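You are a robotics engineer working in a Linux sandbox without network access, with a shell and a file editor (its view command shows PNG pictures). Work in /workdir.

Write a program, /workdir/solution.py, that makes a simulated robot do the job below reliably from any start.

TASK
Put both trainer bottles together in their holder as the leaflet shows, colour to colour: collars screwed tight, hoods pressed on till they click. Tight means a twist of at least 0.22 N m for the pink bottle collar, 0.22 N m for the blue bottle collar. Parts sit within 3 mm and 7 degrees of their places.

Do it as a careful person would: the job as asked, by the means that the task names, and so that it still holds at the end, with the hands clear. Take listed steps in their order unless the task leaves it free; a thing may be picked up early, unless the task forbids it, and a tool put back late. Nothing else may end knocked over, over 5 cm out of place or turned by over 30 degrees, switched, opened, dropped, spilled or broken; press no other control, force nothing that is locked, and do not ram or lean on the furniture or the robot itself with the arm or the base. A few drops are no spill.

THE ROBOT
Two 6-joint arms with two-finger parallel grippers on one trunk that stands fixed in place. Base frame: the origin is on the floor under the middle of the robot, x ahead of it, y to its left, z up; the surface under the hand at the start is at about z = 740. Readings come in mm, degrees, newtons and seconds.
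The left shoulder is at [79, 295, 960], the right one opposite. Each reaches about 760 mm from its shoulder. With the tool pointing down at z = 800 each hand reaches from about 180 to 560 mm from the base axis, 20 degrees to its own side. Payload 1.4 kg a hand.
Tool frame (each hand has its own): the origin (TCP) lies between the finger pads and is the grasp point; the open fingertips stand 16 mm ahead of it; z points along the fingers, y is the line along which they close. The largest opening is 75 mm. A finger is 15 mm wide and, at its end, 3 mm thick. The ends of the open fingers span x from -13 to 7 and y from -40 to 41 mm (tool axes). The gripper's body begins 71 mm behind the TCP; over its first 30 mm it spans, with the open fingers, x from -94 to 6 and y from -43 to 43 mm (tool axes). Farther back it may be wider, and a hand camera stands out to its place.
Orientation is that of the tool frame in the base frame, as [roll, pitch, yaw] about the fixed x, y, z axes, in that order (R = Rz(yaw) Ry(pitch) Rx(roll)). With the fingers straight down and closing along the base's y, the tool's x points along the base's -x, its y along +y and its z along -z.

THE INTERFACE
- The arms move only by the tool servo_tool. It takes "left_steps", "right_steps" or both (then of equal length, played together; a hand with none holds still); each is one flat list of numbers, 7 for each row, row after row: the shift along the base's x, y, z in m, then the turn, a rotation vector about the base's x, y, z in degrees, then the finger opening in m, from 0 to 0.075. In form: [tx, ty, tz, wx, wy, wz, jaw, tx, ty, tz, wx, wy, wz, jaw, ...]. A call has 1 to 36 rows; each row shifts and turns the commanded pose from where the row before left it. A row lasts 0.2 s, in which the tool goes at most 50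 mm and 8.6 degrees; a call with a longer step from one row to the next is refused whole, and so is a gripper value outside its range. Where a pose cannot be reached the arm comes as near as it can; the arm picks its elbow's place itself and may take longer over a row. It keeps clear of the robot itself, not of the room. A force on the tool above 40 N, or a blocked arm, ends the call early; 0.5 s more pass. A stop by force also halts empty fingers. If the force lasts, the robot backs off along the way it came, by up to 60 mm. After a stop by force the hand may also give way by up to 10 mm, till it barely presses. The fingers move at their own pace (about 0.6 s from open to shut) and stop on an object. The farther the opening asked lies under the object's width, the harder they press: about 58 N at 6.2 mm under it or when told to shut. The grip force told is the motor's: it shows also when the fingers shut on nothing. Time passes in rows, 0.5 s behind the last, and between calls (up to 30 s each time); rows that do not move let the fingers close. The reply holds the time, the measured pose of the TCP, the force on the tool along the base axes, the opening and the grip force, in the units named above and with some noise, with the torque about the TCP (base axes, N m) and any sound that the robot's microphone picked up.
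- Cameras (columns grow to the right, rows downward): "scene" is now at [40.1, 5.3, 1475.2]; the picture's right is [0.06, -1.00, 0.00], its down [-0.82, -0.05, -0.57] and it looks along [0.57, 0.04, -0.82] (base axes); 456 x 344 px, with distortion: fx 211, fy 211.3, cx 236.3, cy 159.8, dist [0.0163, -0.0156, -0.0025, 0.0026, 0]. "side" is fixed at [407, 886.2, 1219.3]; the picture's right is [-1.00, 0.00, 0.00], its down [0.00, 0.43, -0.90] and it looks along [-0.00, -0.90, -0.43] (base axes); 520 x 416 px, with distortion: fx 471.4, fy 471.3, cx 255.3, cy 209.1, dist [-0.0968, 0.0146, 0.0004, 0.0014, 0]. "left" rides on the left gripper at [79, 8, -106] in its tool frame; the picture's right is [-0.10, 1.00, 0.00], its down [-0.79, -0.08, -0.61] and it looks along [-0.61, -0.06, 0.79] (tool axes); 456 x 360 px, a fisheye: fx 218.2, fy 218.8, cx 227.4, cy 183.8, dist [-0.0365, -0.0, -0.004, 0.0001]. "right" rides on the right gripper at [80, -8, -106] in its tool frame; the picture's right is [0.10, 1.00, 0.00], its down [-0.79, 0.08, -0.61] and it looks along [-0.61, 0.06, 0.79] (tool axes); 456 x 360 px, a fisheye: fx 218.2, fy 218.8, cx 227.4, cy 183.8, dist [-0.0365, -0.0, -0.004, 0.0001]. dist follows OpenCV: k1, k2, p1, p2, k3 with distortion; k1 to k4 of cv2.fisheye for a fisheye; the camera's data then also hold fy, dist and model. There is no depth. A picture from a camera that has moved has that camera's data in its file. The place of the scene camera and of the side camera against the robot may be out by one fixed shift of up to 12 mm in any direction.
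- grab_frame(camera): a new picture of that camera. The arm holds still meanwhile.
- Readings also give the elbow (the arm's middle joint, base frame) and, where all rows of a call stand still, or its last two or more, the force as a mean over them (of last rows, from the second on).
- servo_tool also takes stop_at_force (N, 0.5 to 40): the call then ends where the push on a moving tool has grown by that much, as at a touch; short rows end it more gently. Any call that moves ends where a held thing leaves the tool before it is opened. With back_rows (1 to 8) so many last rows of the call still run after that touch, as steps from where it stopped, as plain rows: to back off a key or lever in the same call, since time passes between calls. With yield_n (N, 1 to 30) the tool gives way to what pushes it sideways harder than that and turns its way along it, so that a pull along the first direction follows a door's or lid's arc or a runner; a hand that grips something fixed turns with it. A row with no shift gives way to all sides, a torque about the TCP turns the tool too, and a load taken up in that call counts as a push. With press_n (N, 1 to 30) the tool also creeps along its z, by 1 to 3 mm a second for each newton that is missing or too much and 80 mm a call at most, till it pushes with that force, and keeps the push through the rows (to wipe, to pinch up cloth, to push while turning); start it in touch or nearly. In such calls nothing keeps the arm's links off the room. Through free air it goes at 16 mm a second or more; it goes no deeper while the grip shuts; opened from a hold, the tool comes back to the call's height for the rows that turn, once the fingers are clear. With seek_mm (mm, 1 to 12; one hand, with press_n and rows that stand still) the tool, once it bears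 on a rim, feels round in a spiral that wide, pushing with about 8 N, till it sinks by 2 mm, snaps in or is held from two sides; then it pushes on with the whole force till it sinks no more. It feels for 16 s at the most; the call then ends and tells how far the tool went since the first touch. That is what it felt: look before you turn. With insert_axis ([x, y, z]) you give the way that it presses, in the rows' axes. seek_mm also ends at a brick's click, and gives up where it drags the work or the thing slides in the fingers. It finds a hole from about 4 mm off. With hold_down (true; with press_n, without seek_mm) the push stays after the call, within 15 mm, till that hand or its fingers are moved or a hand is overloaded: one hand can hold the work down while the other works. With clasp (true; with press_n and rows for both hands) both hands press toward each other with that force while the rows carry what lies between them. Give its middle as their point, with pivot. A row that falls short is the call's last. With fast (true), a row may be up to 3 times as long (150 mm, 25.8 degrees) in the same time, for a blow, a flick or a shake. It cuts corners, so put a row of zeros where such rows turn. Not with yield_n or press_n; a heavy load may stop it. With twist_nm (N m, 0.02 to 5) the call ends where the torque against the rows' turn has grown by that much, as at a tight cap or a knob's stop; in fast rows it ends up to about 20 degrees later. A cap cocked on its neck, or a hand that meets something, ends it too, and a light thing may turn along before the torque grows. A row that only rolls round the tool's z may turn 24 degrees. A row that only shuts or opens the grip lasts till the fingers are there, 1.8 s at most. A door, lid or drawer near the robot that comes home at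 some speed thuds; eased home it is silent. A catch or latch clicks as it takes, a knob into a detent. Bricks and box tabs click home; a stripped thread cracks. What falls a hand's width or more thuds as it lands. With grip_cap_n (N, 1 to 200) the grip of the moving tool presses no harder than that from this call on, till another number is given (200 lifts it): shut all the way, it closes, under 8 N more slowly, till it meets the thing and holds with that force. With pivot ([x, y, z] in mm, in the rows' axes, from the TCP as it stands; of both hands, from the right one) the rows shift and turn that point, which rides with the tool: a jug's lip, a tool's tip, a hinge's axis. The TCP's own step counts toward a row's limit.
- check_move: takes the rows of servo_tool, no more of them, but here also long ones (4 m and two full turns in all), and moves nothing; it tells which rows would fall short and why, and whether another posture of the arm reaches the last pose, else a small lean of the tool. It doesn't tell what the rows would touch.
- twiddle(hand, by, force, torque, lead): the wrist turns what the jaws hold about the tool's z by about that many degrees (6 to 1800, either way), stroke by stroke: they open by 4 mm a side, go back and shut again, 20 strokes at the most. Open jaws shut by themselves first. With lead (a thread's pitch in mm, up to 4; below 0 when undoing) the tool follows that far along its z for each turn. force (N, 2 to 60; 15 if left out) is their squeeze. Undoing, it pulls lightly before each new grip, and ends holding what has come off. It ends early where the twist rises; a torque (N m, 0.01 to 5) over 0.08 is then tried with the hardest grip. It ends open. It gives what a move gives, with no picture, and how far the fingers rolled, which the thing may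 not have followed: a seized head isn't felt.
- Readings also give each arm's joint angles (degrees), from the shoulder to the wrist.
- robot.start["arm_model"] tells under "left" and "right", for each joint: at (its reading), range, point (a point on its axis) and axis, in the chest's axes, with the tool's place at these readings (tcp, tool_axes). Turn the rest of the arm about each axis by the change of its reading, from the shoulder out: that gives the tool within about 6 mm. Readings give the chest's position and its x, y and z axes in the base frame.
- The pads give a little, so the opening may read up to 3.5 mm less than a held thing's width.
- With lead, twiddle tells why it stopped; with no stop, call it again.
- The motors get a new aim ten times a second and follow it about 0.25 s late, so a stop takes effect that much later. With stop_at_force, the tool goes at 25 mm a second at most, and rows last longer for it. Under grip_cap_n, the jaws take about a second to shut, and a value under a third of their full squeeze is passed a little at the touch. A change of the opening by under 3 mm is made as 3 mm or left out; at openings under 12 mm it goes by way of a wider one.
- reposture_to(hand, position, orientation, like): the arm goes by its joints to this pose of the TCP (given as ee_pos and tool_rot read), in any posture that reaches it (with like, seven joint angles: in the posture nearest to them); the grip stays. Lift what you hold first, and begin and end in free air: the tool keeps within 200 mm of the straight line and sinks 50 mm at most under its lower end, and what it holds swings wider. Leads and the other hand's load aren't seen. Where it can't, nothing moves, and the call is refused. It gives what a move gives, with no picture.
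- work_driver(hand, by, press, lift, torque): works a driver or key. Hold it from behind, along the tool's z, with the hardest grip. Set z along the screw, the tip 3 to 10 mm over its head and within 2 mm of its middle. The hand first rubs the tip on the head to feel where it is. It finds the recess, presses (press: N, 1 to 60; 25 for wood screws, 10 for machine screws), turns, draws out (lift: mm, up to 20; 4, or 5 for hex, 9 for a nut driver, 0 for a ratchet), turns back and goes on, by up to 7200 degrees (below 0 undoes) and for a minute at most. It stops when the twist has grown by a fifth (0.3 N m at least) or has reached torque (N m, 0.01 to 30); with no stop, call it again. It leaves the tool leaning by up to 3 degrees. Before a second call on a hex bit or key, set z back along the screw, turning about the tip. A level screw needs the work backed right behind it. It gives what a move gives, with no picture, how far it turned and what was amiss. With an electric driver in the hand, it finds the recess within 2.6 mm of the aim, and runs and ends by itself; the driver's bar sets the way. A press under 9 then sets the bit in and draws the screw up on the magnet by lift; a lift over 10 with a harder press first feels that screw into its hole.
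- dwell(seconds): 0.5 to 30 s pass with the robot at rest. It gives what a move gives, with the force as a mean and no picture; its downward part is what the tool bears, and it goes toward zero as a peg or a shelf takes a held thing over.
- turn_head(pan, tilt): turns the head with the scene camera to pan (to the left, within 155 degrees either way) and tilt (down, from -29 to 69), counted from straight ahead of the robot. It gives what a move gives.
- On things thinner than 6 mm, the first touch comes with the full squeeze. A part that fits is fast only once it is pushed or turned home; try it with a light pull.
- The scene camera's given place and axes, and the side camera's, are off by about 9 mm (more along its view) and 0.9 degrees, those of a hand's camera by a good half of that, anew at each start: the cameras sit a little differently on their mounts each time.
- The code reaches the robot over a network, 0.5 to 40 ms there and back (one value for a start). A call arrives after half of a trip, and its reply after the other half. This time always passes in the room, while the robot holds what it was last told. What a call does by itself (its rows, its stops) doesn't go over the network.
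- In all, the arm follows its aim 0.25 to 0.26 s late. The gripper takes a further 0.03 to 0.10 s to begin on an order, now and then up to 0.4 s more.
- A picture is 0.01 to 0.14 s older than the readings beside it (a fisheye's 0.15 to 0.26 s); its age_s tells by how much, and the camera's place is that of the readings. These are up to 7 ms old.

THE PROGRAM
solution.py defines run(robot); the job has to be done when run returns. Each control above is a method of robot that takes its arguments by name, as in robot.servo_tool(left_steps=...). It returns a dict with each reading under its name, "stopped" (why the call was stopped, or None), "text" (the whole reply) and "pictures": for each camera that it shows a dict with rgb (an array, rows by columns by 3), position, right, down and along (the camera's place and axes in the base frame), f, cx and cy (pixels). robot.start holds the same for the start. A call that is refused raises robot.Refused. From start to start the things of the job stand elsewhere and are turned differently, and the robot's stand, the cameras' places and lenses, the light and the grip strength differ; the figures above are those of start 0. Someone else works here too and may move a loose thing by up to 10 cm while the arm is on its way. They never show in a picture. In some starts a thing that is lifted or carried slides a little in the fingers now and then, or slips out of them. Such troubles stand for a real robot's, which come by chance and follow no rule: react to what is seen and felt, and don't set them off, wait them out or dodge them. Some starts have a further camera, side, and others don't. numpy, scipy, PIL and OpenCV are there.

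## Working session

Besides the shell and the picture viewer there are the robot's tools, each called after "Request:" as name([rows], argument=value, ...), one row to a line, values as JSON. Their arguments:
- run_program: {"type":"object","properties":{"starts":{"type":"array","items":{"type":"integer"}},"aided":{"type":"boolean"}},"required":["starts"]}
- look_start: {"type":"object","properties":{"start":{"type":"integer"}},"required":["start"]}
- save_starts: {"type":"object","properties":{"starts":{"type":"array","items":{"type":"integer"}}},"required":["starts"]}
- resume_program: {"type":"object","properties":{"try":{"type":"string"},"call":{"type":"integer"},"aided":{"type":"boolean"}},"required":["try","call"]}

Start 0 reads:
time_s: 0.0
left_ee_pos: [333.9, 214.2, 958.5]
left_tool_rot: [179.7, 0.3, 179.9]
left_contact_force: [-0.3, -0.1, -0.5]
left_wrist_torque: [0.01, -0.02, -0.03]
left_gripper_width: 75.0
left_grip_force: 0.0
left_joint angles: [15.3, 12.5, 0.0, 95.6, 71.8, 90.3, 15.3]
left_elbow: [133.9, 279.8, 1218.0]
right_ee_pos: [309.5, -128.8, 983.3]
right_tool_rot: [-179.9, 0.4, -179.7]
right_contact_force: [0.6, -0.6, -0.6]
right_wrist_torque: [0.01, -0.01, 0.02]
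right_gripper_width: 75.0
right_grip_force: 0.1
right_joint angles: [30.4, 14.6, 0.0, 87.3, 77.8, 90.3, 30.1]
right_elbow: [135.0, -256.1, 1216.0]
chest position: [0.1, -0.1, 960.0]
chest axes: [[1.0, 0.0004, 0.0], [-0.0004, 1.0, 0.0], [0.0, 0.0, 1.0]]
head pan, tilt: [3.5, 55.1]
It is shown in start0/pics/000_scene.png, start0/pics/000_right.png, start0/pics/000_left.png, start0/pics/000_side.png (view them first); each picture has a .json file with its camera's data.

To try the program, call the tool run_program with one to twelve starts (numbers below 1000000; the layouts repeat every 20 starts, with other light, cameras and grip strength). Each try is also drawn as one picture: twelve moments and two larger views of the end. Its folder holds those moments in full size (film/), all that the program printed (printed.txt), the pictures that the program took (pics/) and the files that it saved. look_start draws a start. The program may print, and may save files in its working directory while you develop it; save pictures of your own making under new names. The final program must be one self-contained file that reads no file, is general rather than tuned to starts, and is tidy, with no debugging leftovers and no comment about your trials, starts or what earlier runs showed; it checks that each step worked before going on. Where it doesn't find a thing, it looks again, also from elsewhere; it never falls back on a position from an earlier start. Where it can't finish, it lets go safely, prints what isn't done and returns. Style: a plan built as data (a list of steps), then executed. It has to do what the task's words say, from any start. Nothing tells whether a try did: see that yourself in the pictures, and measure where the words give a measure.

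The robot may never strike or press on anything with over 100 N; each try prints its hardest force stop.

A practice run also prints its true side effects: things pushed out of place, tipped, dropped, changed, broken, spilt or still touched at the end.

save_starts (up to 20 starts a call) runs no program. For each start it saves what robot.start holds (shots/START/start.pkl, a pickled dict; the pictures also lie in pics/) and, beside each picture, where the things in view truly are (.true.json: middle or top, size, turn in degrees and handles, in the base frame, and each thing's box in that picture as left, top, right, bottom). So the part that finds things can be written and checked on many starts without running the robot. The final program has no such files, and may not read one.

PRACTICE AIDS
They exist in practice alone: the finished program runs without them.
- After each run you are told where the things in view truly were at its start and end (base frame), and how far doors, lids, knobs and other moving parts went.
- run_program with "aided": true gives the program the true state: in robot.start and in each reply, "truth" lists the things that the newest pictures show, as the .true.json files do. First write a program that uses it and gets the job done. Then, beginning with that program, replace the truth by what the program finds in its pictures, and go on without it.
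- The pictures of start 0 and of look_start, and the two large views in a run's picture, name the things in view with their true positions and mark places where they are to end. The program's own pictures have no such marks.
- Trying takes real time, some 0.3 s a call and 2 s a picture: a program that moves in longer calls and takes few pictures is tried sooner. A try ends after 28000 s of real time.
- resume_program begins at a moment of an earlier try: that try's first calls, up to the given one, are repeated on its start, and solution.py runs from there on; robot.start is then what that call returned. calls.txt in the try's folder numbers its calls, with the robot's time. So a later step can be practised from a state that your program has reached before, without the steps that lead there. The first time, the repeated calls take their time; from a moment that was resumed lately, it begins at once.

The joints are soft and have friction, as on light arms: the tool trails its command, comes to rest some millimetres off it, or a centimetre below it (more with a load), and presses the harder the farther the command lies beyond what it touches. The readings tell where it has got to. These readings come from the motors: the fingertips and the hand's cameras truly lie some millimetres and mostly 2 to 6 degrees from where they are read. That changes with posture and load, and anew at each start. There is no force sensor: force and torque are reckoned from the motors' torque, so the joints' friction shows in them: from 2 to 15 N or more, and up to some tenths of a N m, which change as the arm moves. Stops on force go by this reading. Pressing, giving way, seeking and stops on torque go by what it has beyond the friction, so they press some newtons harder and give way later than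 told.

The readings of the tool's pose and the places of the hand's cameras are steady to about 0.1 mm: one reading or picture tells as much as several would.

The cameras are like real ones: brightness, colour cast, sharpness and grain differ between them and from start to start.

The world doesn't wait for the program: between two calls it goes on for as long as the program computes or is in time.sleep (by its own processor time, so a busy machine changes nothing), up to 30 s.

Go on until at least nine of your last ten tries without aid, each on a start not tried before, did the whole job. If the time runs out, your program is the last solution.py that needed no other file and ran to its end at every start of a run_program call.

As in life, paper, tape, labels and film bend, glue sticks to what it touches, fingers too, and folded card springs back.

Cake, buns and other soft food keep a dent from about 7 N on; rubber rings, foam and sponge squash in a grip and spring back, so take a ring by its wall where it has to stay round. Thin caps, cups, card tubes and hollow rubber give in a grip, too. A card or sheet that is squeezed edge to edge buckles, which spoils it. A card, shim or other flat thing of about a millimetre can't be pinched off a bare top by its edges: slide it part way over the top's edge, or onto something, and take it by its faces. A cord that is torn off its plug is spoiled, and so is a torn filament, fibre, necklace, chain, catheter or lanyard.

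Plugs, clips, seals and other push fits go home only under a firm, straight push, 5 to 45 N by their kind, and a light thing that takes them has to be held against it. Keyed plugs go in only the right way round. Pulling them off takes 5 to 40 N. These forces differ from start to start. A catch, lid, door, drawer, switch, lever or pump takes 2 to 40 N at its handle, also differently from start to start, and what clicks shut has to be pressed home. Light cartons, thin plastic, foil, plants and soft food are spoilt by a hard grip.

```bash
cd /workdir; ls -laR . | head -50; for f in start0/pics/*.json; do echo $f; cat $f; echo; done; nproc; free -g; python3 -c "import cv2, scipy, numpy; print(cv2.__version__, scipy.__version__, numpy.__version__)"
```

```text
.:
total 16
drwxr-xr-x  4 agent agent 4096 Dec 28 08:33 .
drwxr-xr-x 22 root  root  4096 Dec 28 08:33 ..
drwxr-xr-x  2 agent agent 4096 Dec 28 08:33 pics
drwxr-xr-x  3 agent agent 4096 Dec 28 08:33 start0

./pics:
total 8
drwxr-xr-x 2 agent agent 4096 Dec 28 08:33 .
drwxr-xr-x 4 agent agent 4096 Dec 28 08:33 ..

./start0:
total 12
drwxr-xr-x 3 agent agent 4096 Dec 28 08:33 .
drwxr-xr-x 4 agent agent 4096 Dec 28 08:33 ..
drwxr-xr-x 2 agent agent 4096 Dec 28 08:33 pics

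./start0/pics:
total 1052
drwxr-xr-x 2 agent agent   4096 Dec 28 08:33 .
drwxr-xr-x 3 agent agent   4096 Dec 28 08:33 ..
-rw-r--r-- 1 agent agent    271 Jan  1  1970 000_left.json
-rw-r--r-- 1 agent agent 261380 Jan  1  1970 000_left.png
-rw-r--r-- 1 agent agent    271 Jan  1  1970 000_right.json
-rw-r--r-- 1 agent agent 248685 Jan  1  1970 000_right.png
-rw-r--r-- 1 agent agent    272 Jan  1  1970 000_scene.json
-rw-r--r-- 1 agent agent 236131 Jan  1  1970 000_scene.png
-rw-r--r-- 1 agent agent    270 Jan  1  1970 000_side.json
-rw-r--r-- 1 agent agent 302487 Jan  1  1970 000_side.png
start0/pics/000_left.json
{"position": [253.6, 222.0, 1065.5], "right": [0.0974, 0.9952, 0.0044], "down": [0.7854, -0.0796, 0.6139], "along": [0.6113, -0.0563, -0.7894], "f": 218.2, "cx": 227.4, "cy": 183.8, "fy": 218.8, "dist": [-0.0365, -0.0, -0.004, 0.0001], "model": "fisheye", "age_s": 0.177}
start0/pics/000_right.json
{"position": [229.1, -136.8, 1089.1], "right": [-0.1044, 0.9945, -0.0027], "down": [0.7834, 0.0839, 0.6158], "along": [0.6127, 0.0621, -0.7879], "f": 218.2, "cx": 227.4, "cy": 183.8, "fy": 218.8, "dist": [-0.0365, -0.0, -0.004, 0.0001], "model": "fisheye", "age_s": 0.18}
start0/pics/000_scene.json
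{"position": [40.1, 5.3, 1475.2], "right": [0.0615, -0.9981, 0.0], "down": [-0.8182, -0.0504, -0.5727], "along": [0.5716, 0.0352, -0.8198], "f": 211.0, "cx": 236.3, "cy": 159.8, "fy": 211.3, "dist": [0.0163, -0.0156, -0.0025, 0.0026, 0], "model": "radial", "age_s": 0.044}
start0/pics/000_side.json
{"position": [407.0, 886.2, 1219.3], "right": [-1.0, 0.004, 0.0], "down": [0.0017, 0.4294, -0.9031], "along": [-0.0036, -0.9031, -0.4294], "f": 471.4, "cx": 255.3, "cy": 209.1, "fy": 471.3, "dist": [-0.0968, 0.0146, 0.0004, 0.0014, 0], "model": "radial", "age_s": 0.035}
2
               total        used        free      shared  buff/cache   available
Mem:               3           0           3           0           0           3
Swap:              0           0           0
4.12.0 1.16.1 2.3.5
```

View /workdir/start0/pics/000_scene.png

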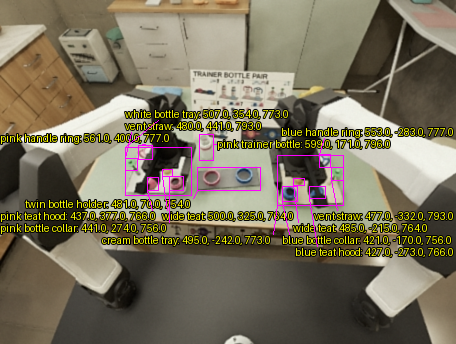

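View /workdir/start0/pics/000_right.png

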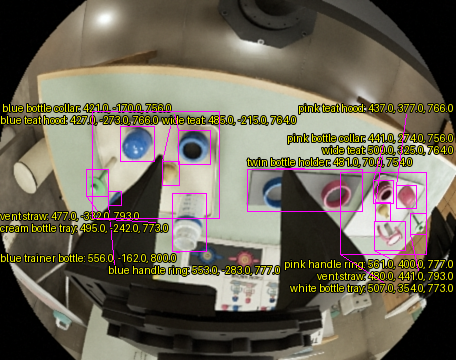

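View /workdir/start0/pics/000_left.png

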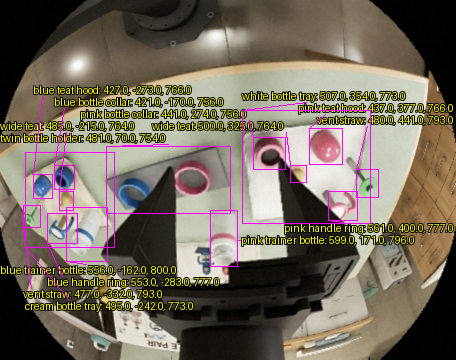

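View /workdir/start0/pics/000_side.png

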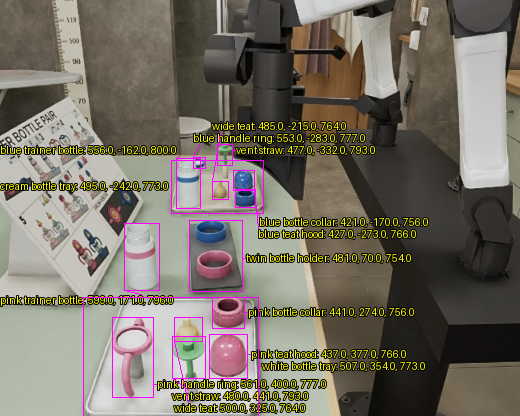

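Request:
save_starts(starts=[0,1,2,3,4,5,6,7,8,9,10,11,12,13,14,15,16,17,18,19])

```text
shots/0: start.pkl, pics/000_scene.true.json, pics/000_right.true.json, pics/000_left.true.json, pics/000_side.true.json
shots/1: start.pkl, pics/000_scene.true.json, pics/000_right.true.json, pics/000_left.true.json, pics/000_side.true.json
shots/2: start.pkl, pics/000_scene.true.json, pics/000_right.true.json, pics/000_left.true.json, pics/000_side.true.json
shots/3: start.pkl, pics/000_scene.true.json, pics/000_right.true.json, pics/000_left.true.json, pics/000_side.true.json
shots/4: start.pkl, pics/000_scene.true.json, pics/000_right.true.json, pics/000_left.true.json, pics/000_side.true.json
shots/5: start.pkl, pics/000_scene.true.json, pics/000_right.true.json, pics/000_left.true.json, pics/000_side.true.json
shots/6: start.pkl, pics/000_scene.true.json, pics/000_right.true.json, pics/000_left.true.json, pics/000_side.true.json
shots/7: start.pkl, pics/000_scene.true.json, pics/000_right.true.json, pics/000_left.true.json, pics/000_side.true.json
shots/8: start.pkl, pics/000_scene.true.json, pics/000_right.true.json, pics/000_left.true.json, pics/000_side.true.json
shots/9: start.pkl, pics/000_scene.true.json, pics/000_right.true.json, pics/000_left.true.json, pics/000_side.true.json
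shots/10: start.pkl, pics/000_scene.true.json, pics/000_right.true.json, pics/000_left.true.json, pics/000_side.true.json
shots/11: start.pkl, pics/000_scene.true.json, pics/000_right.true.json, pics/000_left.true.json, pics/000_side.true.json
shots/12: start.pkl, pics/000_scene.true.json, pics/000_right.true.json, pics/000_left.true.json, pics/000_side.true.json
shots/13: start.pkl, pics/000_scene.true.json, pics/000_right.true.json, pics/000_left.true.json, pics/000_side.true.json
shots/14: start.pkl, pics/000_scene.true.json, pics/000_right.true.json, pics/000_left.true.json, pics/000_side.true.json
shots/15: start.pkl, pics/000_scene.true.json, pics/000_right.true.json, pics/000_left.true.json, pics/000_side.true.json
shots/16: start.pkl, pics/000_scene.true.json, pics/000_right.true.json, pics/000_left.true.json, pics/000_side.true.json
shots/17: start.pkl, pics/000_scene.true.json, pics/000_right.true.json, pics/000_left.true.json, pics/000_side.true.json
shots/18: start.pkl, pics/000_scene.true.json, pics/000_right.true.json, pics/000_left.true.json, pics/000_side.true.json
shots/19: start.pkl, pics/000_scene.true.json, pics/000_right.true.json, pics/000_left.true.json, pics/000_side.true.json
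```

Request:
look_start(start=1)

```text
time_s: 0.0
left_ee_pos: [324.5, 225.7, 959.4]
left_tool_rot: [179.7, 0.0, 179.8]
left_contact_force: [-1.2, -0.4, 0.3]
left_wrist_torque: [0.01, 0.0, -0.04]
left_gripper_width: 74.9
left_grip_force: 0.0
left_joint angles: [13.7, 10.1, 0.0, 98.2, 71.7, 90.3, 13.5]
left_elbow: [124.1, 284.2, 1220.1]
right_ee_pos: [318.4, -104.1, 959.6]
right_tool_rot: [-180.0, 0.3, -179.8]
right_contact_force: [0.3, -0.4, 0.4]
right_wrist_torque: [0.0, 0.04, -0.01]
right_gripper_width: 74.9
right_grip_force: 0.0
right_joint angles: [33.0, 19.2, 0.0, 86.6, 73.9, 90.2, 32.8]
right_elbow: [150.0, -242.1, 1209.0]
chest position: [-0.1, 0.0, 960.1]
chest axes: [[1.0, 0.0004, 0.0], [-0.0004, 1.0, 0.0], [0.0, 0.0, 1.0]]
head pan, tilt: [6.9, 60.0]
pictures: runs/002_start1/pics/000_scene.png, runs/002_start1/pics/000_right.png, runs/002_start1/pics/000_left.png, runs/002_start1/pics/000_side.png
```

```bash
cd /workdir; ls -R shots/0 runs; cat shots/0/pics/000_scene.true.json; echo; python3 -c "
import pickle
d=pickle.load(open('shots/0/start.pkl','rb'))
for k,v in d.items():
    if k=='pictures':
        for c,p in v.items(): print(c,{a:(b if a!='rgb' else b.shape) for a,b in p.items()})
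    else: print(k,repr(v))
"
```

```text
runs:
002_start1

runs/002_start1:
pics

runs/002_start1/pics:
000_left.json
000_left.png
000_right.json
000_right.png
000_scene.json
000_scene.png
000_side.json
000_side.png

shots/0:
pics
start.pkl

shots/0/pics:
000_left.json
000_left.png
000_left.true.json
000_right.json
000_right.png
000_right.true.json
000_scene.json
000_scene.png
000_scene.true.json
000_side.json
000_side.png
000_side.true.json
{"time_s": 0.0, "things": [{"name": "twin bottle holder", "centre": [481.0, 70.0, 754.0], "size": [250.0, 90.0, 28.0], "yaw": -82.0, "tilt": 0, "foot_top_z": [740.0, 768.0], "box": [197, 167, 260, 190]}, {"name": "pink trainer bottle", "centre": [599.0, 171.0, 796.0], "size": [54.0, 54.0, 112.0], "yaw": 59.0, "tilt": 0, "foot_top_z": [740.0, 852.0], "box": [199, 134, 213, 160]}, {"name": "pink handle ring", "centre": [561.0, 400.0, 777.0], "size": [117.0, 51.0, 63.0], "yaw": -89.0, "tilt": 0, "foot_top_z": [746.0, 809.0], "box": [138, 145, 152, 159]}, {"name": "vent straw", "centre": [480.0, 441.0, 793.0], "size": [41.0, 41.0, 98.0], "yaw": -89.0, "tilt": 0, "foot_top_z": [744.0, 842.0], "box": [125, 158, 137, 170]}, {"name": "wide teat", "centre": [500.0, 325.0, 764.0], "size": [39.0, 39.0, 40.0], "yaw": -89.0, "tilt": 0, "foot_top_z": [744.0, 784.0], "box": [162, 169, 172, 176]}, {"name": "blue trainer bottle", "centre": [556.0, -162.0, 800.0], "size": [54.0, 54.0, 112.0], "yaw": -85.0, "tilt": 0, "foot_top_z": [744.0, 856.0]}, {"name": "blue handle ring", "centre": [553.0, -283.0, 777.0], "size": [117.0, 51.0, 63.0], "yaw": -85.0, "tilt": 0, "foot_top_z": [746.0, 809.0], "box": [319, 154, 330, 167]}, {"name": "vent straw", "centre": [477.0, -332.0, 793.0], "size": [41.0, 41.0, 98.0], "yaw": -85.0, "tilt": 0, "foot_top_z": [744.0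, 842.0], "box": [331, 167, 343, 180]}, {"name": "wide teat", "centre": [485.0, -215.0, 764.0], "size": [39.0, 39.0, 40.0], "yaw": -85.0, "tilt": 0, "foot_top_z": [744.0, 784.0], "box": [293, 178, 304, 185]}, {"name": "pink bottle collar", "centre": [441.0, 274.0, 756.0], "size": [52.0, 51.0, 25.0], "yaw": -89.0, "tilt": 0, "foot_top_z": [744.0, 769.0], "box": [169, 176, 183, 190]}, {"name": "pink teat hood", "centre": [437.0, 377.0, 766.0], "size": [54.0, 52.0, 44.0], "yaw": -89.0, "tilt": 0, "foot_top_z": [744.0, 788.0], "box": [147, 177, 158, 190]}, {"name": "blue bottle collar", "centre": [421.0, -170.0, 756.0], "size": [52.0, 51.0, 25.0], "yaw": -85.0, "tilt": 0, "foot_top_z": [744.0, 769.0], "box": [282, 186, 297, 201]}, {"name": "blue teat hood", "centre": [427.0, -273.0, 766.0], "size": [54.0, 52.0, 44.0], "yaw": -85.0, "tilt": 0, "foot_top_z": [744.0, 788.0], "box": [309, 186, 325, 198]}, {"name": "white bottle tray", "centre": [507.0, 354.0, 773.0], "size": [240.0, 220.0, 66.0], "yaw": -89.0, "tilt": 0, "foot_top_z": [740.0, 806.0], "box": [125, 147, 191, 195]}, {"name": "cream bottle tray", "centre": [495.0, -242.0, 773.0], "size": [240.0, 220.0, 66.0], "yaw": -85.0, "tilt": 0, "foot_top_z": [740.0, 806.0], "box": [277, 155, 343, 205]}]}
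stopped None
text 'time_s: 0.0\nleft_ee_pos: [333.9, 214.2, 958.5]\nleft_tool_rot: [179.7, 0.3, 179.9]\nleft_contact_force: [-0.3, -0.1, -0.5]\nleft_wrist_torque: [0.01, -0.02, -0.03]\nleft_gripper_width: 75.0\nleft_grip_force: 0.0\nleft_joint angles: [15.3, 12.5, 0.0, 95.6, 71.8, 90.3, 15.3]\nleft_elbow: [133.9, 279.8, 1218.0]\nright_ee_pos: [309.5, -128.8, 983.3]\nright_tool_rot: [-179.9, 0.4, -179.7]\nright_contact_force: [0.6, -0.6, -0.6]\nright_wrist_torque: [0.01, -0.01, 0.02]\nright_gripper_width: 75.0\nright_grip_force: 0.1\nright_joint angles: [30.4, 14.6, 0.0, 87.3, 77.8, 90.3, 30.1]\nright_elbow: [135.0, -256.1, 1216.0]\nchest position: [0.1, -0.1, 960.0]\nchest axes: [[1.0, 0.0004, 0.0], [-0.0004, 1.0, 0.0], [0.0, 0.0, 1.0]]\nhead pan, tilt: [3.5, 55.1]'
time_s 0.0
left_ee_pos [333.9, 214.2, 958.5]
left_tool_rot [179.7, 0.3, 179.9]
left_contact_force [-0.3, -0.1, -0.5]
left_wrist_torque [0.01, -0.02, -0.03]
left_gripper_width 75.0
left_grip_force 0.0
left_joint angles [15.3, 12.5, 0.0, 95.6, 71.8, 90.3, 15.3]
left_elbow [133.9, 279.8, 1218.0]
right_ee_pos [309.5, -128.8, 983.3]
right_tool_rot [-179.9, 0.4, -179.7]
right_contact_force [0.6, -0.6, -0.6]
right_wrist_torque [0.01, -0.01, 0.02]
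right_gripper_width 75.0
right_grip_force 0.1
right_joint angles [30.4, 14.6, 0.0, 87.3, 77.8, 90.3, 30.1]
right_elbow [135.0, -256.1, 1216.0]
chest position [0.1, -0.1, 960.0]
chest axes [[1.0, 0.0004, 0.0], [-0.0004, 1.0, 0.0], [0.0, 0.0, 1.0]]
head pan, tilt [3.5, 55.1]
scene {'position': array([  40.1,    5.3, 1475.2]), 'right': array([ 0.0615, -0.9981,  0.    ]), 'down': array([-0.8182, -0.0504, -0.5727]), 'along': array([ 0.5716,  0.0352, -0.8198]), 'f': 211.0, 'cx': 236.3, 'cy': 159.8, 'fy': 211.3, 'dist': array([ 0.0163, -0.0156, -0.0025,  0.0026,  0.    ]), 'model': 'radial', 'age_s': 0.044, 'rgb': (344, 456, 3)}
right {'position': array([ 229.1, -136.8, 1089.1]), 'right': array([-0.1044,  0.9945, -0.0027]), 'down': array([0.7834, 0.0839, 0.6158]), 'along': array([ 0.6127,  0.0621, -0.7879]), 'f': 218.2, 'cx': 227.4, 'cy': 183.8, 'fy': 218.8, 'dist': array([-0.0365, -0.    , -0.004 ,  0.0001]), 'model': 'fisheye', 'age_s': 0.18, 'rgb': (360, 456, 3)}
left {'position': array([ 253.6,  222. , 1065.5]), 'right': array([0.0974, 0.9952, 0.0044]), 'down': array([ 0.7854, -0.0796,  0.6139]), 'along': array([ 0.6113, -0.0563, -0.7894]), 'f': 218.2, 'cx': 227.4, 'cy': 183.8, 'fy': 218.8, 'dist': array([-0.0365, -0.    , -0.004 ,  0.0001]), 'model': 'fisheye', 'age_s': 0.177, 'rgb': (360, 456, 3)}
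side {'position': array([ 407. ,  886.2, 1219.3]), 'right': array([-1.   ,  0.004,  0.   ]), 'down': array([ 0.0017,  0.4294, -0.9031]), 'along': array([-0.0036, -0.9031, -0.4294]), 'f': 471.4, 'cx': 255.3, 'cy': 209.1, 'fy': 471.3, 'dist': array([-0.0968,  0.0146,  0.0004,  0.0014,  0.    ]), 'model': 'radial', 'age_s': 0.035, 'rgb': (416, 520, 3)}
arm_model {'left': {'at': [15.35, 12.46, 0.01, 95.55, 71.79, 90.32, 15.26], 'range': [[-148.0, 173.0], [-88.0, 118.0], [0.0, 0.0], [2.0, 175.0], [-88.0, 88.0], [2.0, 178.0], [-118.0, 118.0]], 'point': [[60.0, 300.0, -40.9], [79.3, 294.7, 0.0], [79.3, 294.7, 0.0], [134.2, 279.6, 257.8], [376.8, 213.0, 239.1], [415.1, 202.5, 165.2], [377.2, 213.1, 129.8]], 'axis': [[0.0, 0.0, -1.0], [0.2647, 0.9643, 0.0], [0.0, 0.0, 0.0], [0.2647, 0.9643, 0.0], [0.2647, 0.9643, 0.0], [0.9643, -0.2647, 0.0034], [-0.0048, -0.0044, 1.0]], 'slides': [False, False, False, False, False, False, False], 'tcp': [333.8, 213.8, -1.4], 'tool_axes': [[-1.0, 0.0015, -0.0048], [0.0015, 1.0, 0.0044], [0.0048, 0.0044, -1.0]]}, 'right': {'at': [30.45, 14.58, 0.0, 87.31, 77.84, 90.3, 30.12], 'range': [[-148.0, 173.0], [-88.0, 118.0], [0.0, 0.0], [2.0, 175.0], [-88.0, 88.0], [2.0, 178.0], [-118.0, 118.0]], 'point': [[60.0, -300.0, -40.9], [77.2, -289.8, 0.0], [77.2, -289.8, 0.0], [134.5, -256.2, 255.5], [351.8, -128.4, 263.8], [386.2, -108.2, 190.0], [352.4, -128.3, 154.5]], 'axis': [[0.0, 0.0, 1.0], [-0.5068, 0.8621, 0.0], [0.0, 0.0, 0.0], [-0.5068, 0.8621, 0.0], [-0.5068, 0.8621, 0.0], [-0.8621, -0.5067, -0.0049], [0.0069, -0.002, -1.0]], 'slides': [False, False, False, False, False, False, False], 'tcp': [309.3, -128.8, 23.2], 'tool_axes': [[-1.0, -0.0056, -0.0068], [-0.0056, 1.0, -0.0021], [0.0069, -0.002, -1.0]]}}
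```

```bash
cd /workdir; mkdir -p v; python3 -c "
import pickle,cv2,numpy as np
d=pickle.load(open('shots/0/start.pkl','rb'))
for c,p in d['pictures'].items():
    cv2.imwrite('v/s0_%s.png'%c,cv2.resize(p['rgb'][:,:,::-1],None,fx=3,fy=3,interpolation=cv2.INTER_CUBIC))
"
```

```text
(no output)
```

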